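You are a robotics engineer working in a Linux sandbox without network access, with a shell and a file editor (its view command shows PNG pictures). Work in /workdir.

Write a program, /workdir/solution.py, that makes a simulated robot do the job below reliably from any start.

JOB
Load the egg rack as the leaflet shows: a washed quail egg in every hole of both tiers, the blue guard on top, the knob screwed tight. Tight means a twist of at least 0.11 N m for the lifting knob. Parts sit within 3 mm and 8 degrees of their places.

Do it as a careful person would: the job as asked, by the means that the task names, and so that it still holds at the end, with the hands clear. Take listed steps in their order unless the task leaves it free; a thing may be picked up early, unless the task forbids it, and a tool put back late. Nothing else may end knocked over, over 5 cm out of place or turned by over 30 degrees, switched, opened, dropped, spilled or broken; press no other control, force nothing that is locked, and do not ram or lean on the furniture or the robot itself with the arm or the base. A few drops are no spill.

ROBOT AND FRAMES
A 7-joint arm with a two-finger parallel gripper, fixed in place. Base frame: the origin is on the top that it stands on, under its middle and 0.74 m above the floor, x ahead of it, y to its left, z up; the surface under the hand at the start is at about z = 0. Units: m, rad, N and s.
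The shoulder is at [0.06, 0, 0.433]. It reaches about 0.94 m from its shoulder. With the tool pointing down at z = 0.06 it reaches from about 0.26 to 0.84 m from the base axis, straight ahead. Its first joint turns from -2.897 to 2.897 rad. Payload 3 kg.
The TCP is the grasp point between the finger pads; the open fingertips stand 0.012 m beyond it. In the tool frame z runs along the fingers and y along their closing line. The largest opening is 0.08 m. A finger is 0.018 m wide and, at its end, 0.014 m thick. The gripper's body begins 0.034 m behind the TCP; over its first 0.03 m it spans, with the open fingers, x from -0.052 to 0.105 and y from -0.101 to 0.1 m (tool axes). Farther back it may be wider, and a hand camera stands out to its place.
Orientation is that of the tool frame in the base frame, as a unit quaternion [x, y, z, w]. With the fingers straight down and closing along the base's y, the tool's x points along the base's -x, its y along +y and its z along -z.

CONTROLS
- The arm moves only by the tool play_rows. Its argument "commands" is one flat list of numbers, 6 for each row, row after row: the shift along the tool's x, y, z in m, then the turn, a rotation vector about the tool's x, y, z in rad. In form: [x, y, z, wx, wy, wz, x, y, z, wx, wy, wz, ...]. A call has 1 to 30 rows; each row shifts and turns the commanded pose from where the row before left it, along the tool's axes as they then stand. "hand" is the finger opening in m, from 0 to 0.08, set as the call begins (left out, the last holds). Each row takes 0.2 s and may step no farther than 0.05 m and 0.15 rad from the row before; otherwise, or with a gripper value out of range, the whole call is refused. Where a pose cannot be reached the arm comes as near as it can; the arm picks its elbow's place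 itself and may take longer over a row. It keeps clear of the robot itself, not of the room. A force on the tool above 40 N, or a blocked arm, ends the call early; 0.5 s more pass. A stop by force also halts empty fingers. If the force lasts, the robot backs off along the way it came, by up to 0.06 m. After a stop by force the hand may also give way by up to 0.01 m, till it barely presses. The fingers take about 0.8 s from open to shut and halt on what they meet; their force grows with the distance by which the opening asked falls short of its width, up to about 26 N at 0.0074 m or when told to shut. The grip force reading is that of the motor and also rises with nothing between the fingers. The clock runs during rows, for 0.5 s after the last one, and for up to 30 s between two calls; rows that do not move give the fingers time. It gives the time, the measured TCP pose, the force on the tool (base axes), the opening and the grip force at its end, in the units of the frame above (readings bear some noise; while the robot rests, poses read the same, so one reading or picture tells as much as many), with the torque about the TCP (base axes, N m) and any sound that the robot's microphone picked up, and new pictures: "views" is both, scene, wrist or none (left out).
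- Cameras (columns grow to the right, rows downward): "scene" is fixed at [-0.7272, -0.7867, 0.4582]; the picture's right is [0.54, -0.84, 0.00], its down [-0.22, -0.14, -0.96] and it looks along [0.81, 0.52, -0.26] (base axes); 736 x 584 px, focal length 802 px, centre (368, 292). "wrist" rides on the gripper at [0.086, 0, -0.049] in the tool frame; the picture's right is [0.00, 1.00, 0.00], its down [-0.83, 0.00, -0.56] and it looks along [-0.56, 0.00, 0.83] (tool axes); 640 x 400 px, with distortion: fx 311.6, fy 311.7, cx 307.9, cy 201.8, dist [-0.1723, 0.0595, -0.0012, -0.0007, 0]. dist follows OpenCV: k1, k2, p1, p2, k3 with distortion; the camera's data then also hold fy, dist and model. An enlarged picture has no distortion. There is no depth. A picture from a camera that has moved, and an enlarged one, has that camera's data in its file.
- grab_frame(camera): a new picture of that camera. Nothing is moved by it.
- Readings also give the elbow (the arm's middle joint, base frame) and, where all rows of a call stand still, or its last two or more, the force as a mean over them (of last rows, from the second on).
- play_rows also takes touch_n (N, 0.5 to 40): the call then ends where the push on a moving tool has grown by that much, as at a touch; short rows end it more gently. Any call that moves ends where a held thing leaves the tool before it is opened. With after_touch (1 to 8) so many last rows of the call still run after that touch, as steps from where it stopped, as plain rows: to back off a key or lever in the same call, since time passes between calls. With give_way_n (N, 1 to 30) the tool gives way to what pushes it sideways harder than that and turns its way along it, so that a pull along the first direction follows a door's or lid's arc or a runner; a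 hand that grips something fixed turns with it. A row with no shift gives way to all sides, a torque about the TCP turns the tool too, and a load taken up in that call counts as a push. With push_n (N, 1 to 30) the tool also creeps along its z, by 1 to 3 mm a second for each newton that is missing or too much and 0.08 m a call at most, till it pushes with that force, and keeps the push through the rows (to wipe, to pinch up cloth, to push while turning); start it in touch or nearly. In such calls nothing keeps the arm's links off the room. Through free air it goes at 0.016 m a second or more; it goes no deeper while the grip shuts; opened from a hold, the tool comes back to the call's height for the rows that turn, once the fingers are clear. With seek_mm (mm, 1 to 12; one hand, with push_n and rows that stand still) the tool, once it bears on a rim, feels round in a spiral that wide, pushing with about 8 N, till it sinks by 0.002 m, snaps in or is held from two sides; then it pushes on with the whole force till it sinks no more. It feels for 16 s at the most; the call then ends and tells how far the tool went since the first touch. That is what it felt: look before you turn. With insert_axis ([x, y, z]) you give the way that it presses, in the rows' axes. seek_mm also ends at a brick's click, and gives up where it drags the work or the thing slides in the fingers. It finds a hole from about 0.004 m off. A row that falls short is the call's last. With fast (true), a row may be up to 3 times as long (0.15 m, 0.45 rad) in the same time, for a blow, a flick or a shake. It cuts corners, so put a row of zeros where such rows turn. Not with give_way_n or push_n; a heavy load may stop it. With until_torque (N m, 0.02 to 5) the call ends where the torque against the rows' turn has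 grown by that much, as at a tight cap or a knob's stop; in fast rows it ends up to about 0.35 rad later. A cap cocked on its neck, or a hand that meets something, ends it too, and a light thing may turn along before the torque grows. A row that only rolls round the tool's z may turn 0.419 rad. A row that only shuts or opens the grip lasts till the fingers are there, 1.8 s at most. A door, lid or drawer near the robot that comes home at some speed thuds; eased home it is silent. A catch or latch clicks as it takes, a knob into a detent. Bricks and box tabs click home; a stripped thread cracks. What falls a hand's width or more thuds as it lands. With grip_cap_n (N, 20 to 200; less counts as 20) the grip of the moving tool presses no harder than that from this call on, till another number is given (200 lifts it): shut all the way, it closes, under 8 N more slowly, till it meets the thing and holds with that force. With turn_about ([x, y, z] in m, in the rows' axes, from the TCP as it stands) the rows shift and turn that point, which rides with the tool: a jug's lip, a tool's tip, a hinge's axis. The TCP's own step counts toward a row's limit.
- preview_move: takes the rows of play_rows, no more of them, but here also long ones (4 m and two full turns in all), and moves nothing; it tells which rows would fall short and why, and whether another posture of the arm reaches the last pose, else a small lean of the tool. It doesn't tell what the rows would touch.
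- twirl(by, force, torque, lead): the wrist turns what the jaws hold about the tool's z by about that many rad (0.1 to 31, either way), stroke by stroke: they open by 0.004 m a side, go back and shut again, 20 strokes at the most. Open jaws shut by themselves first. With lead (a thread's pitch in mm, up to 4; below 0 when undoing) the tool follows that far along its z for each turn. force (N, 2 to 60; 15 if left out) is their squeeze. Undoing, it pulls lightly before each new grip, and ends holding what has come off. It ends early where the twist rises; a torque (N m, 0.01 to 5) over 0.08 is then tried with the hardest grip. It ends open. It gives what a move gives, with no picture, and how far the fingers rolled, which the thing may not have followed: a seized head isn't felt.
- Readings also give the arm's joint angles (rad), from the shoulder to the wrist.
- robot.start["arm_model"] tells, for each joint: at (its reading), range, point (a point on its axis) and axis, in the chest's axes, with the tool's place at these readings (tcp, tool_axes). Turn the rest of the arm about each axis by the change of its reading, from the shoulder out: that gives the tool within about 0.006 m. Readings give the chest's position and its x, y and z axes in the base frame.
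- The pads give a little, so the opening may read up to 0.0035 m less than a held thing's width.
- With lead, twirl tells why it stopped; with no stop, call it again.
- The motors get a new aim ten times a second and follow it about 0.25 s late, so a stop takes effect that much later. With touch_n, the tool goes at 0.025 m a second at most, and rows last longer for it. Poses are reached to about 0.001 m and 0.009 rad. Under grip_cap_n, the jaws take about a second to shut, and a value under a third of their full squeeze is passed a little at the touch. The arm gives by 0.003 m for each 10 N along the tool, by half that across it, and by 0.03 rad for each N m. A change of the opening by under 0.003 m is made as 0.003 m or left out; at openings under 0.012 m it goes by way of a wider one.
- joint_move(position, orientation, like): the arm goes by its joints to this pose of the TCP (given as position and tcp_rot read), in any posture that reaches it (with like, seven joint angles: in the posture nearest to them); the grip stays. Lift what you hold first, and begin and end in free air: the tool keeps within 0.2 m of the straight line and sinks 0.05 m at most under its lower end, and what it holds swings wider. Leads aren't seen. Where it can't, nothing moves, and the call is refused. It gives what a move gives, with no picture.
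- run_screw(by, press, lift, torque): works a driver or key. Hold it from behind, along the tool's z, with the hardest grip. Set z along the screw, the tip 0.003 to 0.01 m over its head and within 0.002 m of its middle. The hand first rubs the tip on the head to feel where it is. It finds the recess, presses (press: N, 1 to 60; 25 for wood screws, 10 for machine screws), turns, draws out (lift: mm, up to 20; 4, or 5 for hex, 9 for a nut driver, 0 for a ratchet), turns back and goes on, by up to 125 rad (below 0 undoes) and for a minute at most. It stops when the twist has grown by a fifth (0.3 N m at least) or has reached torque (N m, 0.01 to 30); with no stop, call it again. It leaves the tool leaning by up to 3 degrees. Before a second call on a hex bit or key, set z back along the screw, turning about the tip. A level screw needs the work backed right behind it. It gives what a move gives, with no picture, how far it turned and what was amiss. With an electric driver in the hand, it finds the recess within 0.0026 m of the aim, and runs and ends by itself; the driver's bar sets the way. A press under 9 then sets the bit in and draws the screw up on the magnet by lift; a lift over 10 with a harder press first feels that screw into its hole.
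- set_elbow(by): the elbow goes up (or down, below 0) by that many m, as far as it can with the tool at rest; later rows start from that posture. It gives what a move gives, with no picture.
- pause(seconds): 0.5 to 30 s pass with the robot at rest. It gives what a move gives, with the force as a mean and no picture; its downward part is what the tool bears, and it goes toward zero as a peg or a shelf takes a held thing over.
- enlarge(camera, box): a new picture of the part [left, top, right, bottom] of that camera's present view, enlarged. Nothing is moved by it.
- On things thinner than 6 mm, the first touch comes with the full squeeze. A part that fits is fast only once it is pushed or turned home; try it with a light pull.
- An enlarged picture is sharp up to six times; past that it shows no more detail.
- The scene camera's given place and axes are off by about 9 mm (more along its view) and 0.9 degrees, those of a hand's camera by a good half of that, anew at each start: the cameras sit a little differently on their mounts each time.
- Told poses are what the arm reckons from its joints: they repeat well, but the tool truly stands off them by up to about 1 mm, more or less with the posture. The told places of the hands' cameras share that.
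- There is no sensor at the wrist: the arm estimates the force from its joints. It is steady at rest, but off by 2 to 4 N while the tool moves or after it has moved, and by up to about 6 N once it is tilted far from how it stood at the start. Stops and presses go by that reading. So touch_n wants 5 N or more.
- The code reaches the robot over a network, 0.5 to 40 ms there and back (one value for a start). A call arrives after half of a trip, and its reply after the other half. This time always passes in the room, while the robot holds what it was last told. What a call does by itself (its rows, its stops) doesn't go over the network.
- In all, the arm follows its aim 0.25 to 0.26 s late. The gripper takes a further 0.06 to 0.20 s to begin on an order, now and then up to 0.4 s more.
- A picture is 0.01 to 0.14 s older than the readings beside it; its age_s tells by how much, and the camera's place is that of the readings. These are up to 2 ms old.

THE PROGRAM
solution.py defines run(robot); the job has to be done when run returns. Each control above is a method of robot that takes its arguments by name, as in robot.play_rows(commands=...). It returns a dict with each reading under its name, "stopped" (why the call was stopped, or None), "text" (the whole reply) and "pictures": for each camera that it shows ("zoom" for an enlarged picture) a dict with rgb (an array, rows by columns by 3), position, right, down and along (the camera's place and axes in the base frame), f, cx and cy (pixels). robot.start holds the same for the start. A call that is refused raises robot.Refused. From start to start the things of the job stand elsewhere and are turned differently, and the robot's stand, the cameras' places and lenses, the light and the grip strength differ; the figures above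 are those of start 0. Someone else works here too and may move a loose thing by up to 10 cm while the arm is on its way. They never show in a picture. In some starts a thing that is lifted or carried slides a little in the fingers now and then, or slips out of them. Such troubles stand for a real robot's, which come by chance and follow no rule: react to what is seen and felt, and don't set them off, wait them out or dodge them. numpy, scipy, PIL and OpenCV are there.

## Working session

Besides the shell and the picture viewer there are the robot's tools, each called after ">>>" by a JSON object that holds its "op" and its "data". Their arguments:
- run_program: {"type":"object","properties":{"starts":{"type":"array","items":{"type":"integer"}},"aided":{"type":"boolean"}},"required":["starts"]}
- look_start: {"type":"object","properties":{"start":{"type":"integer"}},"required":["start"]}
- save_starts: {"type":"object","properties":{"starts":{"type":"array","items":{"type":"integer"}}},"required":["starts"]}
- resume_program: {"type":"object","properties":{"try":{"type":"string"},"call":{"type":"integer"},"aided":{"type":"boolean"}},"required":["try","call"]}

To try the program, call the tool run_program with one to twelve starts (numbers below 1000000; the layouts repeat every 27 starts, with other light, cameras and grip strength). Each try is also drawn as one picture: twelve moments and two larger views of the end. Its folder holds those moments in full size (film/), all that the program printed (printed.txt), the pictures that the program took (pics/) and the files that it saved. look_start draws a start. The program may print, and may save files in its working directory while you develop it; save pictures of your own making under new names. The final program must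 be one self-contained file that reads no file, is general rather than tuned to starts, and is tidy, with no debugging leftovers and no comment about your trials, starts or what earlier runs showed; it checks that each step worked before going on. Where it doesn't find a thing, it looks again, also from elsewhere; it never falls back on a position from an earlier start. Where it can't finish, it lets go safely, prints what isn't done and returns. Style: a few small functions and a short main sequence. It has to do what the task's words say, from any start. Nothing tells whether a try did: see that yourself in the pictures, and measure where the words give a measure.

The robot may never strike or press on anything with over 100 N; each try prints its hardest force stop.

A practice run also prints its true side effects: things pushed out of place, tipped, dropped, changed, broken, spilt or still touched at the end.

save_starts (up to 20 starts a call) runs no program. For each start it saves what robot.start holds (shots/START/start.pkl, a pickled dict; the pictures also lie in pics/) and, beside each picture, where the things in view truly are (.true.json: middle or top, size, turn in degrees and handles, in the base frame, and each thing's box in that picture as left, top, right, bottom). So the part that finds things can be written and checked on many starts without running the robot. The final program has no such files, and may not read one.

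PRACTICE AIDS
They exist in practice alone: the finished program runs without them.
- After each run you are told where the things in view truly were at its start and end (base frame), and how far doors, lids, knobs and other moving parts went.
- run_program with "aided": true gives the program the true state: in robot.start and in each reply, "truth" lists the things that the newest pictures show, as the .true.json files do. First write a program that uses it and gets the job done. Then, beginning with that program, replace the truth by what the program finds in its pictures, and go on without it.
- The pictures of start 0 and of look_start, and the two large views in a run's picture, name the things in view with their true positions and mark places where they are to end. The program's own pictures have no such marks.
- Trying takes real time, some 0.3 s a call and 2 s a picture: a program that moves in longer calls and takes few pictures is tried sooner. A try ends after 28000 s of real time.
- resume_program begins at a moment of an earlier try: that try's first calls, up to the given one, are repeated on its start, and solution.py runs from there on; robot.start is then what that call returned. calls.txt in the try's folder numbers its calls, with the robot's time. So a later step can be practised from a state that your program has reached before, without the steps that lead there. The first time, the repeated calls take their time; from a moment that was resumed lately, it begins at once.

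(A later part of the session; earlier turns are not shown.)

```bash
cd /workdir && cat src/c_vision.py
```

```text
# ---------------------------------------------------------------- seeing

class View:
    """A picture of the hand's camera, with the fingers masked out."""

    def __init__(self, picture, tool, opening, mount):
        self.rgb = picture["rgb"].astype(np.float32)
        self.focal = np.array([picture["f"], picture.get("fy", picture["f"])])
        self.centre = np.array([picture["cx"], picture["cy"]]) - 0.5
        self.lens = picture.get("dist", np.zeros(5))
        self.tool, self.camera = tool, tool @ mount
        self.free = np.zeros(self.rgb.shape[:2], np.uint8)
        self.free[3:-3, 3:-3] = 1
        for low, high in finger_boxes(opening) + [[-0.001], [0.001]]:
            self.hide(apply(tool, np.stack(np.meshgrid(*zip(low, high)), -1).reshape(-1, 3)))

    def pixels(self, points, camera=None):
        local = apply(inv(self.camera if camera is None else camera), points)
        x, y = np.moveaxis(np.clip(local[..., :2] / np.maximum(local[..., 2:], 1e-3), -3, 3), -1, 0)
        k1, k2, p1, p2, k3 = self.lens
        r = x * x + y * y
        gain = 1 + r * (k1 + r * (k2 + r * k3))
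        return self.centre + self.focal * np.stack([x * gain + 2 * p1 * x * y + p2 * (r + 2 * x * x),
                                                    y * gain + p1 * (r + 2 * y * y) + 2 * p2 * x * y], -1)

    def scale(self, point):
        """Pixels for each metre at this point."""
        return self.focal[0] / np.linalg.norm(point - self.camera[:3, 3])

    def hide(self, points):
        cv2.fillConvexPoly(self.free, cv2.convexHull(np.clip(self.pixels(points), -9e3, 9e3).astype(np.int32)), 0)

    def sample(self, image, pixels):
        return cv2.remap(image, pixels.astype(np.float32), None, cv2.INTER_LINEAR)

    def smoothed(self, sigma):
        return cv2.GaussianBlur(self.rgb, (0, 0), max(0.6, sigma))

    def from_above(self, grid, z):
        """The picture laid on a level grid of points at the height z, and where it is valid."""
        pixels = self.pixels(np.dstack([grid, np.full(grid.shape[:2], z)]))
        cell = np.linalg.norm(grid[0, 1] - grid[0, 0]) * self.scale(np.r_[grid.mean((0, 1)), z])
        valid = cv2.erode(self.sample(self.free, pixels), np.ones((5, 5)))
        return self.sample(self.smoothed(0.4 * cell), pixels), valid.astype(np.float32)

    def strokes(self, shape, pose):
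        """The visible part of a shape's outline: its points, their pixels and their normals."""
        strokes = shape.outline(apply(inv(pose), self.camera[:3, 3]))
        ends = self.pixels(apply(pose, strokes))
        along = ends[:, 1] - ends[:, 0]
        normals = along[:, ::-1] * [-1, 1] / (np.linalg.norm(along, axis=1)[:, None] + 1e-12)
        seen = self.sample(self.free, ends[:, :1])[:, 0] > 0
        return strokes[seen, 0], ends[seen, 0], normals[seen]

    def edges(self, shape, pose, window):
        """For each visible point of the outline, the clearest edge within `window` of it."""
        points, pixels, normals = self.strokes(shape, pose)
        if not len(points):
            return points, pixels, normals, np.zeros(0), 1.0
        reach = max(2.0, window * self.scale(apply(pose, points.mean(0))))
        steps = np.linspace(-reach, reach, 25)
        across = self.sample(self.smoothed(reach / 10), pixels[:, None] + normals[:, None] * steps[:, None])
        slope = np.linalg.norm(across[:, 2:] - across[:, :-2], axis=2)
        inner = slope[:, 1:-1]
        peaks = inner * (inner >= slope[:, :-2]) * (inner >= slope[:, 2:])
        best = np.argmax(peaks * np.exp(-0.7 * (steps[2:-2] / reach) ** 2), 1)
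        before, peak, after = (slope[np.arange(len(best)), best + k] for k in range(3))
        offset = steps[best + 2] + np.clip((before - after) / (before - 2 * peak + after - 1e-6), -1, 1) * reach / 24
        weight = peaks.max(1) / (peaks.max(1) + 1.5)
        return points, pixels + normals * offset[:, None], normals, weight, reach


# The ways in which a thing may differ from a guess: rows of shifts and turns.
LEVEL = np.diag([0.02, 0.02, 0, 0, 0, 0.3])[[0, 1, 5]]
ANY_WAY = np.diag([0.02, 0.02, 0.02, 0.05, 0.05, 0.3])
FINE = (0.002, 0.0015, 0.001, 0.0007, 0.0005)
FAIR_MATCH = 0.45


def matches(shape, poses, view, blur=0.0003):
    """For each pose, how well the outline runs along the edges in the view: about 0.2 by chance, 1 at best."""
    image = view.smoothed(blur * view.scale(poses[0][:3, 3]))
    slopes = cv2.Sobel(image, -1, 1, 0), cv2.Sobel(image, -1, 0, 1)
    faint = 4 * np.median(np.sum(slopes[0] ** 2 + slopes[1] ** 2, 2)) + 1e-6
    scores = np.zeros(len(poses))
    for k, pose in enumerate(poses):
        _, pixels, normals = view.strokes(shape, pose)
        if len(pixels):
            x, y = (view.sample(slope, pixels[:, None])[:, 0] for slope in slopes)
            across = np.sum((x * normals[:, :1] + y * normals[:, 1:]) ** 2, 1)
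            scores[k] = np.sum(across / (np.sum(x * x + y * y, 1) + faint)) / (len(pixels) + 10)
    return scores


def scan(shape, poses, views, blur):
    """Of the poses, the one that matches the views best."""
    return poses[np.argmax(sum(matches(shape, poses, view, blur) for view in views))]


def fit(shape, pose, views, ways=LEVEL, windows=FINE):
    """Lay the outline on the edges in the views. Gives the pose, and its match in the worst of them."""
    ways = ways * [1, 1, 1, 1, 1, shape.period > 0]
    guess, step = pose, np.zeros(len(ways))
    for window in windows:
        edges = [(view, *view.edges(shape, pose, window)) for view in views]

        def misses(step):
            moved = nudged(guess, step @ ways)
            return np.concatenate([np.sum((view.pixels(apply(moved, points)) - pixels) * normals, 1) * weight / reach
                                   for view, points, pixels, normals, weight, reach in edges] + [0.1 * step])

        step = least_squares(misses, step, loss="cauchy", f_scale=0.2, max_nfev=8).x
        pose = nudged(guess, step @ ways)
    return pose, min(matches(shape, [pose], view)[0] for view in views)


def best_of(fits):
    return max(fits, key=lambda result: result[1])


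def speckles(view, pose, turns=np.eye(3)[None]):
    """For each turn of an egg about its middle: how dark the points of its shell look, and how well each is seen."""
    heights = np.linspace(-1, 1, 1500)
    directions = polar(np.sqrt(1 - heights ** 2), np.arange(1500) * 2.4, heights)
    middle, turns = apply(pose, EGG_MIDDLE), (turns @ pose[:3, :3]).transpose(0, 2, 1)
    fine, coarse = (view.smoothed(blur * view.scale(middle))[..., 0] + 8 for blur in (0.0004, 0.0025))
    pixels = view.pixels(on_shell(directions) @ turns + middle)
    facing = directions @ turns @ unit(view.camera[:3, 3] - middle)
    return (np.clip(view.sample(np.log(fine / coarse), pixels), -0.4, 0.1),
            np.clip((facing - 0.45) * 4, 0, 1) * view.sample(view.free, pixels))


def follow_speckles(skin, view, pose):
    """An egg's pose, turned about its middle till its speckles agree with those seen before."""
    for step, count in ((4, 5), (1.5, 3), (1, 3), (0.5, 3), (0.5, 3)):
        ticks = np.arange(-count, count + 1) * step * DEG
        turns = np.stack(np.meshgrid(ticks, ticks, ticks[count - 2:count + 3]), -1).reshape(-1, 3)
        seen, weight = speckles(view, pose, Rotation.from_rotvec(turns).as_matrix())
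        weight = weight * skin[1] + 1e-9
        a, b = (x - np.sum(x * weight, 1, keepdims=True) / weight.sum(1, keepdims=True) for x in (seen, skin[0]))
        scores = np.sum(a * b * weight, 1) / np.sqrt(np.sum(a * a * weight, 1) * np.sum(b * b * weight, 1) + 1e-9)
        middle = apply(pose, EGG_MIDDLE)
        pose = fit(EGG, frame(middle, turns[scores.argmax()]) @ frame(-middle) @ pose, [view], windows=FINE[2:])[0]
    log('  speckles', scores.max(), pose) #DBG
    return pose


def round_about(pose, span, axes=np.eye(3)[:2]):
    """The pose shifted all over a small square."""
    ticks = np.linspace(-span, span, 13)
    return [shifted(pose, a * axes[0] + b * axes[1]) for a in ticks for b in ticks]


def outline_scores(shape, view, grid, yaws):
    """How well the shape's level edges match the picture, for each yaw and point of the grid."""
    cell = np.linalg.norm(grid[0, 1] - grid[0, 0])
    outline = shape.outline(None)
    half = int(np.linalg.norm(outline[..., :2], axis=2).max() / cell) + 3
    levels = outline[:, 0, 2].round(4)
    scores = np.zeros((len(yaws), *grid.shape[:2]), np.float32)
    for level in np.unique(levels):
        image, valid = view.from_above(grid, shape.rest + level)
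        slope = cv2.Sobel(image, -1, 1, 0) + 1j * cv2.Sobel(image, -1, 0, 1)
        field = np.sum(slope ** 2, 2) / (np.sum(abs(slope) ** 2, 2) + 1500) * valid
        field = cv2.GaussianBlur(np.dstack([field.real, field.imag]).astype(np.float32), (0, 0), 0.7)
        field = cv2.copyMakeBorder(field, half, half, half, half, cv2.BORDER_CONSTANT)
        for score, yaw in zip(scores, yaws):
            ends = outline[levels == level, :, :2] @ [1, 1j] * np.exp(1j * yaw) / cell + half * (1 + 1j)
            normal = -np.exp(2j * np.angle(ends[:, 1] - ends[:, 0]))
            pattern = np.zeros((2 * half + 1, 2 * half + 1, 2), np.float32)
            np.add.at(pattern, (np.rint(ends[:, 0].imag).astype(int), np.rint(ends[:, 0].real).astype(int)),
                      np.c_[normal.real, normal.imag])
            score += cv2.matchTemplate(field, pattern, cv2.TM_CCORR) / len(outline)
    return scores


def blot_scores(shape, view, grid):
    """How much the colour at each point of the grid stands out from that on nearly all sides of it."""
    weights, radius, height, _ = shape.blot
    radius /= np.linalg.norm(grid[0, 1] - grid[0, 0])
    image, valid = view.from_above(grid, shape.rest + height)
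    tint = (np.log(image + 12) @ weights).astype(np.float32)
    middle = cv2.GaussianBlur(tint, (0, 0), 0.45 * radius)
    around = np.where(valid, cv2.GaussianBlur(tint, (0, 0), 0.2 * radius), 9)
    sides = [np.roll(around, np.rint(shift[:2]).astype(int), (0, 1))
             for shift in polar(1.75 * radius, np.arange(12) * 30 * DEG)]
    return ((middle - np.sort(sides, 0)[-2]) * valid)[None]


def search(shape, views, middle, span, cell, count=1, yaws=None, taken=()):
    """The best places for a shape within `span` of `middle`, apart from the discs (xy, radius) taken."""
    size = 2.2 * shape.blot[1] if shape.blot else np.linalg.norm(shape.outline(None)[..., :2], axis=2).max()
    ticks = np.arange(-span - size, span + size, cell)
    grid = np.dstack(np.meshgrid(ticks, ticks)) + middle[:2]
    if yaws is None:
        yaws = np.arange(0, shape.period or 1e-6, 5 * DEG)
    scores = np.max([blot_scores(shape, view, grid) if shape.blot else outline_scores(shape, view, grid, yaws)
                     for view in views], 0)
    best, found = scores.max(0) * (abs(grid - middle[:2]).max(2) <= span), []
    for _ in range(count):
        for xy, radius in taken:
            best[np.linalg.norm(grid - xy, axis=2) < radius] = 0
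        at = np.unravel_index(best.argmax(), best.shape)
        if best[at] < (shape.blot[3] if shape.blot else 0.15):
            break
        found.append(upright(grid[at], shape.rest, yaws[scores[(slice(None), *at)].argmax()]))
        log('  search', shape.name, float(best[at]), found[-1]) #DBG
        taken = [(grid[at], 0.025 if shape.blot else 0.1)]
    return found


def sight_pads(view, error):
    """The points of the pads' outline and their pixels, in a view whose camera is off by about this error."""
    view = copy(view)
    view.free, view.camera = np.ones_like(view.free), view.camera @ error
    guess = scan(PADS, round_about(view.tool, 0.003, view.camera[:3, :2].T), [view], 0.0005)
    pose, match = fit(PADS, guess, [view], ANY_WAY * [1, 1, 1, 0.1, 0.1, 0.03], FINE[1:])
    points = view.strokes(PADS, pose)[0][:None if match > 0.7 else 0]
    return apply(view.tool, points), view.pixels(apply(pose, points))


def mount_error_from(disc, views, wide_views):
    """The offset of the camera on its mount that makes the views of one disc agree, and shows the pads aright."""
    sightings, pads = [], []
    for view in views:
        for pose in search(disc.shape, [view], disc.pose[:3, 3], 0.03, 0.001):
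            pose, match = fit(disc.shape, pose, [view], ANY_WAY, (0.004, 0.004, 0.003) + FINE)
            points = view.strokes(disc.shape, pose)[0]
            log('  calib view', match) #DBG
            if match > FAIR_MATCH:
                turn = wrapped(yaw_of(disc.pose) - yaw_of(pose), SIXTH) + yaw_of(pose) - yaw_of(disc.pose)
                sightings.append((view, apply(frame(turn=-turn * UP), points), view.pixels(apply(pose, points))))
    if len(sightings) < 4:
        raise Trouble("too few good views to check the camera by")

    def misses(x):
        pose = nudged(disc.pose, np.r_[x[6:8], 0, 0, 0, x[8]])
        seen = [(view, apply(pose, points), pixels, 1) for view, points, pixels in sightings] + pads
        return np.concatenate([(view.pixels(points, view.camera @ frame(x[:3], x[3:6])) - pixels).ravel()
                               * weight / view.scale(points[0]) for view, points, pixels, weight in seen]) * 1000

    first = least_squares(misses, np.zeros(9), x_scale=0.001)
    if np.sqrt(np.mean(first.fun ** 2)) > 0.7:
        raise Trouble("the views of the " + disc.shape.name + " do not agree")
    for view in wide_views:
        points, pixels = sight_pads(view, frame(first.x[:3], first.x[3:6]))
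        pads += [(view, points, pixels, 4)] if len(points) else []
    x = least_squares(misses, first.x, x_scale=0.001).x
    log('calib rms', np.sqrt(np.mean(first.fun ** 2)), len(sightings), len(pads), np.sqrt(np.mean(misses(x) ** 2)), x[:3] * 1000, x[3:6] / DEG, 'change', (x - first.x)[:3] * 1000, (x - first.x)[3:6] / DEG) #DBG
    return frame(x[:3], x[3:6])
```

```bash
cd /workdir && cat src/d_arm.py src/e_cell.py
```

```text
# ---------------------------------------------------------------- the arm

SHOULDER = np.array([0.06, 0.0])
STAND = np.array([(-0.21, -0.135), (0.147, 0.205)])          # corners of the plate that carries the arm
PAD = np.array([0.0, 0.0, 0.003])                            # the middle of the pads, in the tool frame
HAND_BOXES = np.array([((-0.021, -0.103, -0.060), (0.021, 0.103, -0.034)),      # body
                       ((-0.030, -0.103, -0.107), (0.030, 0.103, -0.060)),
                       ((-0.053, -0.018, -0.085), (-0.020, 0.018, -0.046)),     # box on its back
                       ((0.078, -0.014, -0.084), (0.113, 0.014, -0.049)),       # camera
                       ((0.020, -0.006, -0.100), (0.050, 0.006, -0.080)),       # its bracket
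                       ((0.050, -0.006, -0.092), (0.080, 0.006, -0.068)),
                       ((-0.045, -0.045, -0.107), (0.045, 0.045, -0.098)),      # flange
                       ((-0.060, -0.103, -0.150), (0.050, 0.103, -0.107)),
                       ((-0.048, -0.048, -0.260), (0.048, 0.048, -0.150))])
STAND_BULK = np.vstack([balls(polygon(np.array([(-0.2, -0.125, 0.085), (0.137, -0.125, 0.085),
                                                (0.137, 0.195, 0.085), (-0.2, 0.195, 0.085)]), 24)[:, 0], 0.02),
                        column(0.04, 0.12, 0.9, (-0.16, 0.167))])
TRUNK_BULK = np.vstack([column(0.072, 0.13, 0.3, SHOULDER), column(0.095, 0.36, 0.44, SHOULDER)])
POSTURES = [(0, 0), (1, 0), (-1, 0), (0.4, 1.9), (-0.4, -1.9)]      # first guesses for the 3rd and 5th joint
TRAVEL_HEIGHT, SAFE_HEIGHT = 0.195, 0.33
CHANCE = np.random.default_rng(0)


def attitude(yaw, lean):
    """The tool's turn. Its camera looks toward `yaw`, and the hand's top leans that way by `lean`."""
    return frame(turn=yaw * UP) @ frame(turn=(0, lean + np.pi, 0))


def box_gaps(tools, boxes, bulk):
    """For each tool pose, the least gap between the hand's boxes and the balls."""
    local = np.einsum("nbi,nij->nbj", bulk[:, :3] - tools[:, None, :3, 3], tools[:, :3, :3]).astype(np.float32)
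    gaps = [np.linalg.norm(local - np.clip(local, low, high), axis=2) for low, high in boxes.astype(np.float32)]
    return np.min(np.min(gaps, 0) - bulk[:, 3], 1, initial=1.0)


def ball_gaps(centres, radii, bulk):
    """For each set of balls, (n, m, 3), the least gap to the other balls."""
    gaps = cdist(centres.reshape(-1, 3), bulk[:, :3]) - bulk[:, 3]
    return np.min(gaps.min(1, initial=1.0).reshape(len(centres), -1) - radii, 1)


def joint_rates(tools, pivots, axes):
    """How each joint shifts and turns the tool."""
    return np.dstack([np.cross(axes, tools[:, None, :3, 3] - pivots), 0.3 * axes])


class Arm:
    """The robot's moves, and the model of its joints."""

    def __init__(self, robot):
        self.robot = robot
        self.note(robot.start)
        model, chest = robot.start["arm_model"], np.array(robot.start["chest position"])
        self.home, self.home_pose = np.array(model["at"]), self.pose
        self.low, self.high = np.array(model["range"]).T
        self.pivots = model["point"] + chest
        self.axes = model["axis"] / np.linalg.norm(model["axis"], axis=1)[:, None]

    def note(self, reply):
        self.pose = frame(reply["position"], Rotation.from_quat(reply["tcp_rot"]).as_rotvec())
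        self.joints, self.opening = np.array(reply["joint angles"]), reply["grip_width"]
        self.force = np.array(reply["wrist_force"]) #DBG
        return reply

    def forward(self, joints):
        """For rows of joint angles: the tool's poses, and each joint's pivot and axis."""
        links, pivots, axes = np.tile(np.eye(4), (len(joints), 1, 1)), [], []
        for angles, pivot, axis in zip((joints - self.home).T[..., None, None], self.pivots, self.axes):
            pivots.append(links[:, :3, :3] @ pivot + links[:, :3, 3])
            axes.append(links[:, :3, :3] @ axis)
            cross = np.cross(np.eye(3), axis)
            links[:, :3, :3] = links[:, :3, :3] @ (np.eye(3) + np.sin(angles) * cross
                                                   + (1 - np.cos(angles)) * (cross @ cross))
            links[:, :3, 3] = pivots[-1] - links[:, :3, :3] @ pivot
        return links @ self.home_pose, np.stack(pivots, 1), np.stack(axes, 1)

    def inverse(self, goals, joints, rounds, ease=1.0):
        """Joint angles for the goals, from the given ones on and away from their stops; and which arrive."""
        for left in range(rounds, 0, -1):
            tools, pivots, axes = self.forward(joints)
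            turn = Rotation.from_matrix(goals[:, :3, :3] @ tools[:, :3, :3].transpose(0, 2, 1))
            error = np.c_[goals[:, :3, 3] - tools[:, :3, 3], 0.3 * turn.as_rotvec()][..., None]
            rates = joint_rates(tools, pivots, axes)
            push = (0.6 * (np.exp((self.low - joints) / 0.12) - np.exp((joints - self.high) / 0.12))
                    - joints * [0, 0, 0.08, 0, 0, 0, 0])[..., None] * ease * (left > 4)
            back = rates.transpose(0, 2, 1)
            step = (push + rates @ np.linalg.solve(back @ rates + 1e-4 * np.eye(6), error - back @ push))[..., 0]
            joints = np.clip(joints + step / np.maximum(1, abs(step).max(1) / 0.4)[:, None], self.low, self.high)
        return joints, np.linalg.norm(error[..., 0], axis=1) < 0.0005

    def links(self, joints):
        """Balls along the wrist and the forearm: their centres for each posture, and their radii."""
        _, pivots, axes = self.forward(joints)
        elbow, wrist, side = pivots[:, 3], pivots[:, 5], axes[:, 5]
        up = -axes[:, 4]
        centres = [pivots[:, 6] - 0.1 * axes[:, 6], wrist, wrist + 0.075 * side, wrist + 0.1 * up + 0.07 * side,
                   wrist + 0.2 * up + 0.03 * side, wrist + 0.32 * up, elbow]
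        return np.stack(centres, 1), np.array([0.06, 0.06, 0.055, 0.045, 0.06, 0.07, 0.1])

    def shoulder_gaps(self, joints):
        """How much nearer the wrist and the hand may come to the shoulder's housing."""
        tools, pivots, axes = self.forward(joints)
        housing = pivots[:, 1, None] + axes[:, 1, None] * [[-0.065], [0], [0.065]]
        centres, radii = self.links(joints)
        wrist = np.linalg.norm(centres[:, :3, None] - housing[:, None], axis=3).min(2) - radii[:3] - 0.1
        local = np.einsum("nbi,nij->nbj", housing - tools[:, None, :3, 3], tools[:, :3, :3])[:, :, None]
        hand = np.linalg.norm(local - np.clip(local, HAND_BOXES[:, 0], HAND_BOXES[:, 1]), axis=3) - 0.075
        return np.minimum(wrist.min(1), hand.min((1, 2)))

    def rows(self, goals, step=0.03):
        rows, pose = [], self.pose
        for goal in goals:
            change = inv(pose) @ goal
            turn = Rotation.from_matrix(change[:3, :3]).as_rotvec()
            count = int(max(np.linalg.norm(change[:3, 3]) / step, np.linalg.norm(turn) / 0.12)) + 1
            rows += [np.r_[Rotation.from_rotvec(-turn * k / count).apply(change[:3, 3]), turn] / count
                     for k in range(count)]
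            pose = goal
        return np.array(rows)

    def reaches(self, goals):
        commands = self.rows(goals, 0.03)[:30].ravel().tolist()
        return "would fall short" not in self.robot.preview_move(commands=commands)["text"]

    def move(self, *goals, step=0.03, **options):
        """Go through the goals on straight lines. Tells why the move was stopped, if it was."""
        rows = self.rows(goals, step)
        for first in range(0, len(rows), 30):
            reply = self.note(self.robot.play_rows(commands=rows[first:first + 30].ravel().tolist(), **options))
            if reply["stopped"]:
                return reply["stopped"]

    def grip(self, opening, **options):
        self.note(self.robot.play_rows(commands=[0.0] * 6, hand=opening, **options))

    def rest(self):
        self.note(self.robot.pause(seconds=0.5))

    def rise(self):
        return self.move(shifted(self.pose, max(0.0, SAFE_HEIGHT - self.pose[2, 3]) * UP), step=0.015)

    def swing(self, joints, halvings=3):
        """Go to a posture on a straight line of the joints. Tells why the move was stopped, if it was."""
        if abs(joints - self.joints)[:6].max() < 1.3 or not halvings:
            goal = self.forward(joints[None])[0][0]
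            try:
                return self.note(self.robot.joint_move(
                    position=goal[:3, 3].tolist(), orientation=Rotation.from_matrix(goal[:3, :3]).as_quat().tolist(),
                    like=joints.tolist()))["stopped"]
            except self.robot.Refused:
                if not halvings:
                    return self.move(goal)
        return self.swing((self.joints + joints) / 2, halvings - 1) or self.swing(joints, halvings - 1)


class Planner:
    """Rates ways of the tool by how clear they keep of the things, the room and the joints' stops."""

    def __init__(self, arm, things, opening, load, whim):
        self.arm, self.load, self.whim = arm, load, whim
        self.boxes = np.vstack([HAND_BOXES, finger_boxes(opening)])
        self.small = np.vstack([np.zeros((0, 4))] + [t.bulk() for t in things if t.shape not in (LEAFLET, WALL)])
        self.room = np.vstack([STAND_BULK] + [t.bulk() for t in things if t.shape in (LEAFLET, WALL)])

    def hand_risk(self, tools):
        """1 is a touch."""
        corners = np.vstack([np.stack(np.meshgrid(*box.T), -1).reshape(-1, 3) for box in HAND_BOXES])
        lowest = (tools[:, 2, :3] @ corners.T).min(1) + tools[:, 2, 3]
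        middle = tools[:, :3, 3].mean(0)
        span = np.linalg.norm(tools[:, :3, 3] - middle, axis=1).max()
        small, room = (bulk[np.linalg.norm(bulk[:, :3] - middle, axis=1) - bulk[:, 3] < span + reach]
                       for bulk, reach in ((self.small, 0.19), (np.vstack([self.room, TRUNK_BULK]), 0.3)))
        return np.max([np.exp(-(box_gaps(tools, self.boxes, small) - 0.0005) / 0.003),
                       np.exp(-(box_gaps(tools, self.boxes, room) - 0.003) / 0.012),
                       np.exp(-(lowest - 0.018) / 0.003)], 0)

    def arm_risk(self, joints):
        centres, radii = self.arm.links(joints)
        gaps = [ball_gaps(centres, radii, np.vstack([self.room, self.small[::3]])) - 0.005,
                ball_gaps(centres[:, :3], radii[:3], TRUNK_BULK), self.arm.shoulder_gaps(joints),
                np.min(centres[..., 2] - radii, 1) - 0.03]
        stops = np.minimum(joints - self.arm.low, self.arm.high - joints).min(1)
        return np.maximum(np.exp(-np.min(gaps, 0) / 0.015), np.exp(-(stops - 0.03) / 0.08))

    def working_risk(self, joints):
        """As arm_risk, and the arm has to be able to move the tool every way."""
        agility = np.linalg.svd(joint_rates(*self.arm.forward(joints)), compute_uv=False)[:, -1]
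        return np.maximum(self.arm_risk(joints), np.exp(-(agility - 0.02) / 0.025))

    def rate(self, ways):
        """The cost of each way, (n, k, 4, 4), infinite if it can't be gone; and the posture to begin it in."""
        ways = np.array(ways)
        costs, postures = np.full(len(ways), np.inf), np.zeros((len(ways), 7))
        risks = self.hand_risk(ways.reshape(-1, 4, 4)).reshape(len(ways), -1).max(1)
        clear = np.repeat(np.flatnonzero(risks < 1), len(POSTURES))
        if not len(clear):
            return costs, postures
        first = ways[clear, 0]
        azimuth = np.arctan2(*(first[:, :2, 3] - SHOULDER).T[::-1])
        elbow, wrist = np.resize(POSTURES, (len(clear), 2)).T
        roll = wrapped(azimuth - np.arctan2(-first[:, 0, 1], first[:, 1, 1]) - 0.8 * wrist + 0.8) - 0.8
        joints = np.stack(np.broadcast_arrays(azimuth - elbow, 0.4, elbow, 2.3, wrist, 0.7 - 0.3 * abs(wrist), roll), 1)
        begin, arrived = self.arm.inverse(first, np.clip(joints, self.arm.low, self.arm.high), 30)
        joints, risk = begin, self.working_risk(begin)
        for goals in ways[clear].transpose(1, 0, 2, 3)[1:]:
            joints, there = self.arm.inverse(goals, joints, 8, 0.3)
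            arrived, risk = arrived & there, np.maximum(risk, self.working_risk(joints))
        total = (2 * risks[clear] + risk + 0.06 * abs(begin[:, [2, 4]]).sum(1)
                 + 0.05 * abs(begin - self.arm.joints).max(1) + self.whim * CHANCE.random(len(ways))[clear])
        for k in np.flatnonzero(arrived & (risk < 1)):
            if total[k] < costs[clear[k]]:
                costs[clear[k]], postures[clear[k]] = total[k], begin[k]
        return costs, postures

    def clear(self, first, last):
        """Whether the risk on a straight line of the joints is small, or no more than at its start."""
        joints = np.linspace(first, last, 4 + int(abs(last - first).max() * 14))
        tools = self.arm.forward(joints)[0]
        gaps = box_gaps(tools, self.boxes, self.small)
        if self.load is not None:
            centres = np.einsum("nij,bj->nbi", tools[:, :3, :3], self.load[:, :3]) + tools[:, None, :3, 3]
            gaps = np.min([gaps, centres[..., 2].min(1) - 0.03,
                           ball_gaps(centres, self.load[:, 3], np.vstack([self.small, self.room, TRUNK_BULK]))], 0)
        risks = np.array([self.hand_risk(tools), self.arm_risk(joints), np.exp(-(gaps - 0.012) / 0.02)])
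        return np.all(risks <= np.maximum(0.7, 1.05 * risks[:, :1]))

    def way_up(self, joints):
        """From this posture to the height for travel, if the way is clear."""
        tool = self.arm.forward(joints[None])[0]
        rise = TRAVEL_HEIGHT - tool[0, 2, 3]
        (above,), (arrived,) = self.arm.inverse(shifted(tool, rise * UP), joints[None], 10, 0.3)
        return [joints, above] if rise > 0.015 and arrived and self.clear(joints, above) else [joints]

    def route(self, goal):
        """Postures that lead to the goal: ways branch out from both ends toward high postures till two meet."""
        trees = [[self.way_up(end)] for end in (self.arm.joints, goal)]
        for turn in range(400):
            way = trees[turn % 2][-1]
            if turn:
                target = self.arm.joints + CHANCE.random(7) * (goal - self.arm.joints)
                target = target * [1, 0, 0.3, 0, 1, 0, 1] + [0, 0, 0, 2.3, 0, 0.8, 0] + CHANCE.normal(0, 0.25, 7)
                way = min(trees[turn % 2], key=lambda known: np.linalg.norm(known[-1] - target))
                way = way + [way[-1] + (target - way[-1]) * CHANCE.uniform(0.15, 1)]
                if not self.clear(*way[-2:]):
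                    continue
                trees[turn % 2].append(way)
            other = min(trees[1 - turn % 2], key=lambda known: np.linalg.norm(known[-1] - way[-1]))
            if all(self.clear(end, (way[-1] + other[-1]) / 2) for end in (way[-1], other[-1])):
                log('  route', turn, len(way + other)) if turn > 20 else 0 #DBG
                return (other + way[::-1] if turn % 2 else way + other[::-1])[1:]
        return []

# ---------------------------------------------------------------- knowing where things are

WORK_MIDDLE, WORK_SPAN = np.array([0.38, 0.05]), 0.62
YAWS = np.arange(36) * 10 * DEG
< truncated 67 characters >.4, 1)])     # in the camera's axes


def find(shape, views, middle, span, cell=0.002, count=1, besides=(), yaws=None, taken=()):
    taken = [*taken] + [(thing.pose[:2, 3], 0.07 if thing.shape.period else 0.02) for thing in besides]
    poses = search(shape, views, middle, span, cell, count, yaws, taken)
    if len(poses) < count:
        raise Lost("can't find the " + shape.name)
    return [Thing(shape, pose) for pose in poses]


class Bench:
    """The robot, with what it knows of the things round it."""

    def __init__(self, robot):
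        self.robot, self.arm = robot, Arm(robot)
        picture = robot.start["pictures"]["wrist"]
        axes = Rotation.from_matrix(np.column_stack([picture[k] for k in ("right", "down", "along")]))
        self.mount = inv(self.arm.pose) @ frame(picture["position"], axes.as_rotvec())      # the camera on the tool
        self.lens = View(picture, self.arm.pose, self.arm.opening, self.mount)
        self.wanted = [GUARD, TIER, TIER, SPACER, KNOB] + [EGG] * 12
        self.scenery = []                       # the tray, the egg board, the leaflet and the wall
        self.loose, self.stocked = [], False
        self.rack, self.mounted = None, []      # the poses of mounted parts are in the rack's frame
        self.held = None                        # and that of a held part in the tool's
        self.taken_from, self.post_yaw = None, 0.0
        self.attempt = 0                        # later attempts at a step leave more of its way to chance

    def planner(self, opening=None, without=None):
        things = [thing for thing in [self.rack, *self.loose, *self.scenery] if thing and thing is not without]
        load = self.held and self.held.bulk()
        return Planner(self.arm, things, opening or self.arm.opening, load, 0.3 * min(self.attempt, 5))

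    def aside(self, most):
        """An angle by which later attempts look from elsewhere."""
        return CHANCE.uniform(-most, most) * (self.attempt > 0)

    def travel(self, posture):
        route = self.planner().route(posture)
        if not route:
            self.check(self.arm.rise())
            route = self.planner().route(posture)
        if not route:
            raise Trouble("there is no clear way for the arm")
        for joints in route:
            self.check(self.arm.swing(joints))

    def check(self, stopped):
        if stopped:
            raise Trouble("the arm was stopped: " + stopped)

    def picture(self, thing=None, margin=0.0, masked=True):
        """A view from where the hand is: the whole one, or enlarged round a thing."""
        self.arm.rest()
        if thing is None:
            picture = self.robot.grab_frame(camera="wrist")["pictures"]["wrist"]
        else:
            camera = self.arm.pose @ self.mount
            points = apply(thing.pose, thing.shape.outline(apply(inv(thing.pose), camera[:3, 3]))[:, 0])
            pixels = self.lens.pixels(points[:, None] + polar(margin, YAWS[::4]), camera).reshape(-1, 2)
            size = np.array(self.lens.free.shape[::-1])
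            low, high = np.clip(pixels.min(0) - 6, 0, size - size // 6), np.clip(pixels.max(0) + 6, 0, size)
            box = np.r_[low, np.maximum(high, low + size // 6)].astype(int).tolist()
            picture = self.robot.enlarge(camera="wrist", box=box)["pictures"]["zoom"]
        view = View(picture, self.arm.pose, self.arm.opening, self.mount)
        if self.held and masked:
            bulk = self.held.bulk()
            view.hide(apply(self.arm.pose, bulk[:, None, :3] + (bulk[:, 3, None, None] + 0.002)
                            * np.vstack([np.eye(3), -np.eye(3)])).reshape(-1, 3))
        keep(view, picture, self) #DBG
        return view

    def face(self, point, distances, turns, ray=(0, 0, 1)):
        """Go where the camera has the point on a ray, with the tool turned in one of these ways."""
        rays = RAYS_PAST_DISC if self.held and self.held.shape.period else np.array([ray])
        spots = [apply(self.mount, distance * ray / np.linalg.norm(ray)) for distance in distances for ray in rays]
        tools = np.array([shifted(turn, point - apply(turn, spot)) for spot in spots for turn in turns])
        costs, postures = self.planner().rate(tools[:, None])
        costs += 0.1 * np.repeat(np.arange(len(spots)), len(turns))
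        costs[tools[:, 2, 3] < (TRAVEL_HEIGHT if self.held else 0)] = np.inf
        if np.isfinite(costs.min()):
            self.travel(postures[costs.argmin()])
        return np.isfinite(costs.min())

    def views_round(self, thing, height, stations):
        """Enlarged views of a thing, each from about one station: bearing, lean (degrees) and distance."""
        point = apply(thing.pose, height * UP)
        outward = np.arctan2(*(point[:2] - SHOULDER)[::-1]) + self.aside(25) * DEG
        for bearing, lean, distance in stations:
            turns = [attitude(outward + (bearing + off) * DEG, (lean + more) * DEG)
                     for off in (-25, 0, 25) for more in (-8, 8)]
            if self.face(point, (distance, distance + 0.05, distance + 0.1), turns):
                yield self.picture(thing, 0.012)

    def fan(self):
        """Views of the whole top, from high above."""
        self.check(self.arm.move(shifted(self.arm.pose, (0.42 - self.arm.pose[2, 3]) * UP)))
        for azimuth in (np.array([80, 40, 0, -40, -80]) + self.aside(20)) * DEG * np.copysign(1, self.arm.pose[1, 3]):
            goal = shifted(attitude(azimuth, 15 * DEG), polar(0.33, azimuth, 0.5) + np.r_[SHOULDER, 0])
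            self.travel(self.arm.inverse(goal[None], np.array([[azimuth, 0, 0, 2.2, 0, 1.2, 0]]), 20)[0][0])
            yield self.picture()

    def overview(self, point):
        """A whole view from above a point."""
        outward = np.arctan2(*(point[:2] - SHOULDER)[::-1]) + self.aside(40) * DEG
        turns = [attitude(outward + off * DEG, lean * DEG) for off in (-25, 0, 25) for lean in (8, 20)]
        self.face(np.r_[point[:2], 0.02], (0.44, 0.52), turns, (0, -0.18, 1))
        return self.picture()

    def get_bearings(self):
        """Find the rack, the tray and the leaflet, and check the camera's mount by views of one tier."""
        views = list(self.fan())
        guard, = find(GUARD, views, WORK_MIDDLE, WORK_SPAN, 0.003)
        tiers = find(TIER, views, guard.pose[:2, 3], 0.3, count=2, besides=[guard])
        self.rack, = find(rack_shape([]), views, guard.pose[:2, 3], 0.4, besides=[guard, *tiers], yaws=[0])
        between = (tiers[0].pose[:3, 3] + tiers[1].pose[:3, 3]) / 2
        tray, = find(TRAY, views, between, 0.16, 0.004, yaws=np.arange(0, np.pi, 2 * DEG))
        if apply(inv(tray.pose), between)[0] > 0:
            tray.pose = tray.pose @ frame(turn=np.pi * UP)
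        leaflet, = find(LEAFLET, views, self.rack.pose[:3, 3] + 0.25 * tray.pose[:3, 0], 0.22, 0.005,
                        yaws=yaw_of(tray.pose) + np.arange(-24, 25, 2) * DEG)
        board, = find(BOARD, views, 1.8 * self.rack.pose[:3, 3] - 0.8 * tray.pose[:3, 3], 0.25, 0.004,
                      yaws=yaw_of(tray.pose) + np.arange(-24, 25, 2) * DEG)
        wall = Thing(WALL, upright(leaflet.pose[:2, 3], 0.0, yaw_of(board.pose)))
        self.scenery, self.loose = [tray, board, leaflet, wall], [guard, *tiers]
        self.refit_scenery(views)
        tiers.sort(key=lambda thing: abs(np.linalg.norm(thing.pose[:2, 3] - SHOULDER) - 0.45))
        tier = tiers[self.attempt % 2]
        close = list(self.views_round(tier, 0.003, ((-90, 40, 0.17), (-40, 0, 0.25), (0, 40, 0.28),
                                                    (40, 0, 0.18), (90, 40, 0.19), (170, 5, 0.19))))
        self.mount = self.mount @ mount_error_from(tier, close, views)
        for view in views:
            view.camera = view.tool @ self.mount
        self.refit_scenery(views)
        self.spot_rack(views)

    def spot_rack(self, views):
        rack, discs = self.rack, [thing for thing in self.loose if thing.shape.period]
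        rack.pose = find(rack.shape, views, rack.pose[:3, 3], 0.14, besides=discs, yaws=[yaw_of(rack.pose)])[0].pose

    def refit_scenery(self, views):
        for thing in self.scenery[:3]:
            thing.pose, match = fit(thing.shape, thing.pose, views, windows=(0.02, 0.012, 0.008, 0.005))
            log('scenery', thing.shape.name, thing.pose, match) #DBG
            mark(views, thing) #DBG

    def take_stock(self):
        """Find all the parts that are still to go on. Some later attempts search round the tray, too."""
        tray, board, _, wall = (thing.pose for thing in self.scenery)
        views = [self.overview(pose[:3, 3]) for pose in (tray, self.rack.pose, board)]
        span, taken = 0.2, []
        if self.attempt in (2, 4, 6):
            views += self.fan()
            span, taken = 0.45, [(apply(wall, (20, 0, 0))[:2], 20), (STAND.mean(0), 0.22)]
        found = []
        for shape in dict.fromkeys(self.wanted):
            where = (board[:3, 3], 0.2) if shape is EGG else (tray[:3, 3], span)
            found += find(shape, views, *where, count=self.wanted.count(shape), besides=[self.rack, *found],
                          taken=() if shape is EGG else taken)
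        for thing in (thing for thing in found if thing.shape is not EGG):
            thing.pose[2, 3] *= np.all(abs(apply(inv(tray), thing.pose[:3, 3])[:2]) < TRAY_SIZE / 2)
            thing.pose = fit(thing.shape, thing.pose, views, windows=(0.007, 0.005, 0.004, 0.003))[0]
        self.loose, self.stocked = found, True
        for thing in found: #DBG
            log('stock', thing.shape.name, thing.pose) #DBG
            mark(views, thing) #DBG

    def measure_rack(self):
        """Find the rack, and measure its place and the turn of its hexagon from several sides."""
        rack = self.rack
        self.spot_rack([self.overview(rack.pose[:3, 3])])
        views = list(self.views_round(rack, 0.1, [(bearing, 0, 0.17) for bearing in (-70, 0, 70)]))
        if len(views) < 2:
            raise Trouble("can't get a view of the rack")
        pose = fit(rack.shape, find(rack.shape, views, rack.pose[:3, 3], 0.02, 0.001,
                                    yaws=[yaw_of(rack.pose)])[0].pose, views)[0]
        pose = scan(rack.shape, [pose @ frame(turn=yaw * UP) for yaw in np.arange(-30, 30) * DEG], views, 0.0001)
        rack.pose, match = fit(rack.shape, pose, views, windows=(0.0007, 0.0005, 0.0003, 0.0003))
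        log('post', rack.pose, match) #DBG
        mark(views, rack) #DBG
        if match < FAIR_MATCH:
            raise Trouble("can't make out the rack's post")
        self.post_yaw = yaw_of(rack.pose)

    def sight(self, thing):
        """Measure a thing that stands in front of the camera. Gives how far it is from where it was thought."""
        view, shape = self.picture(thing, 0.025), thing.shape
        guesses = [thing.pose]
        for pose in search(shape, [view], thing.pose[:3, 3], 0.014, 0.001, 1,
                           [yaw_of(thing.pose)] if thing is self.rack else None):
            turn = wrapped(yaw_of(pose) - yaw_of(thing.pose), shape.period or 1e-9)
            guesses.append(nudged(thing.pose, np.r_[pose[:2, 3] - thing.pose[:2, 3], 0, turn * UP]))
        ways = LEVEL[:2] if thing is self.rack and not self.mounted else LEVEL
        pose, match = best_of(fit(shape, scan(shape, round_about(guess, 0.006), [view], 0.0005), [view], ways)
                              for guess in guesses)
        log('sight', shape.name, pose, 'match', match, 'moved', apart(pose, thing.pose) * 1000) #DBG
        mark([view], Thing(shape, pose)) #DBG
        if match < FAIR_MATCH:
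            return np.inf
        if thing.skin:
            pose = follow_speckles(thing.skin, view, pose)
        elif shape is EGG:
            thing.skin = speckles(view, pose)
        distance, thing.pose = apart(pose, thing.pose), pose
        return distance

    def measure_held(self):
        """See how the part lies in the fingers: it may have slid along the pads, or swung round them."""
        shape, guess = self.held.shape, self.arm.pose @ self.held.pose
        view = self.picture(Thing(shape, guess), 0.012, masked=False)
        along, across = view.tool[:3, [0, 2]].T, view.tool[:3, 1]
        ways = np.vstack([np.c_[0.003 * along, 0 * along], np.r_[0, 0, 0, 0.02 * across]])
        ways = ANY_WAY if shape.period else ways[:2] if shape is EGG else ways
        guesses = [scan(shape, round_about(guess, 0.004, along), [view], 0.0003)]
        if shape is not EGG:
            guesses.append(scan(shape, [
                shifted(view.tool @ frame(PAD, (0, swing, 0)) @ frame(-PAD) @ self.held.pose,
                        slide * UP + drift * np.cross(across, UP))
                for swing in np.arange(-18, 19, 3) * DEG for slide in np.arange(-0.016, 0.004, 0.0015)
                for drift in np.arange(-0.004, 0.005, 0.002)], [view], 0.0005))
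        fits = [fit(shape, guess, [view], ways, windows) for guess, windows in zip(guesses, (FINE[2:], FINE))]
        pose, match = fits[0] if fits[0][1] > fits[-1][1] - 0.02 else fits[-1]
        log('  fits', *[f[1] for f in fits]) #DBG
        change = inv(view.tool) @ pose @ inv(self.held.pose) #DBG
        log('held', shape.name, 'shift', (pose[:3, 3] - guess[:3, 3]) * 1000, 'turn', Rotation.from_matrix(change[:3, :3]).as_rotvec() / DEG, 'match', match, 'width', self.arm.opening * 1000) #DBG
        mark([view], Thing(shape, pose)) #DBG
        if match < FAIR_MATCH:
            raise Trouble("can't make out the " + shape.name + " in the hand")
        self.held.pose = inv(view.tool) @ pose

    def in_slot(self, slot):
        return next((part for part in self.mounted if np.linalg.norm(part.pose[:3, 3] - slot) < 0.01), None)

    def mount_part(self, part):
        self.wanted.remove(part.shape)
        if part.shape.period:
            self.rack.pose = upright(self.rack.pose[:2, 3], 0.0, self.post_yaw)
        self.mounted.append(Thing(part.shape, inv(self.rack.pose) @ part.pose, part.skin))
        self.rack.shape = rack_shape(self.mounted)

    def unmount(self, part):
        self.wanted.append(part.shape)
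        self.mounted.remove(part)
        self.rack.shape = rack_shape(self.mounted)

    def inspect(self, part):
        """The pose in which the camera finds a mounted part, from here or from elsewhere; None if it doesn't."""
        thing = Thing(part.shape, self.rack.pose @ part.pose)
        others = self.views_round(thing, 0.0, [(bearing, 15, 0.2) for bearing in (0, -90, 90)])
        for view in chain([self.picture(thing, 0.01)], others):
            pose, match = fit(thing.shape, scan(thing.shape, round_about(thing.pose, 0.003), [view], 0.0005), [view])
            log('placed', part.shape.name, (pose - thing.pose)[:3, 3] * 1000, match) #DBG
            mark([view], Thing(part.shape, pose)) #DBG
            if match > FAIR_MATCH and apart(pose, thing.pose) < 0.005:
                return follow_speckles(part.skin, view, pose) if part.skin else pose
```

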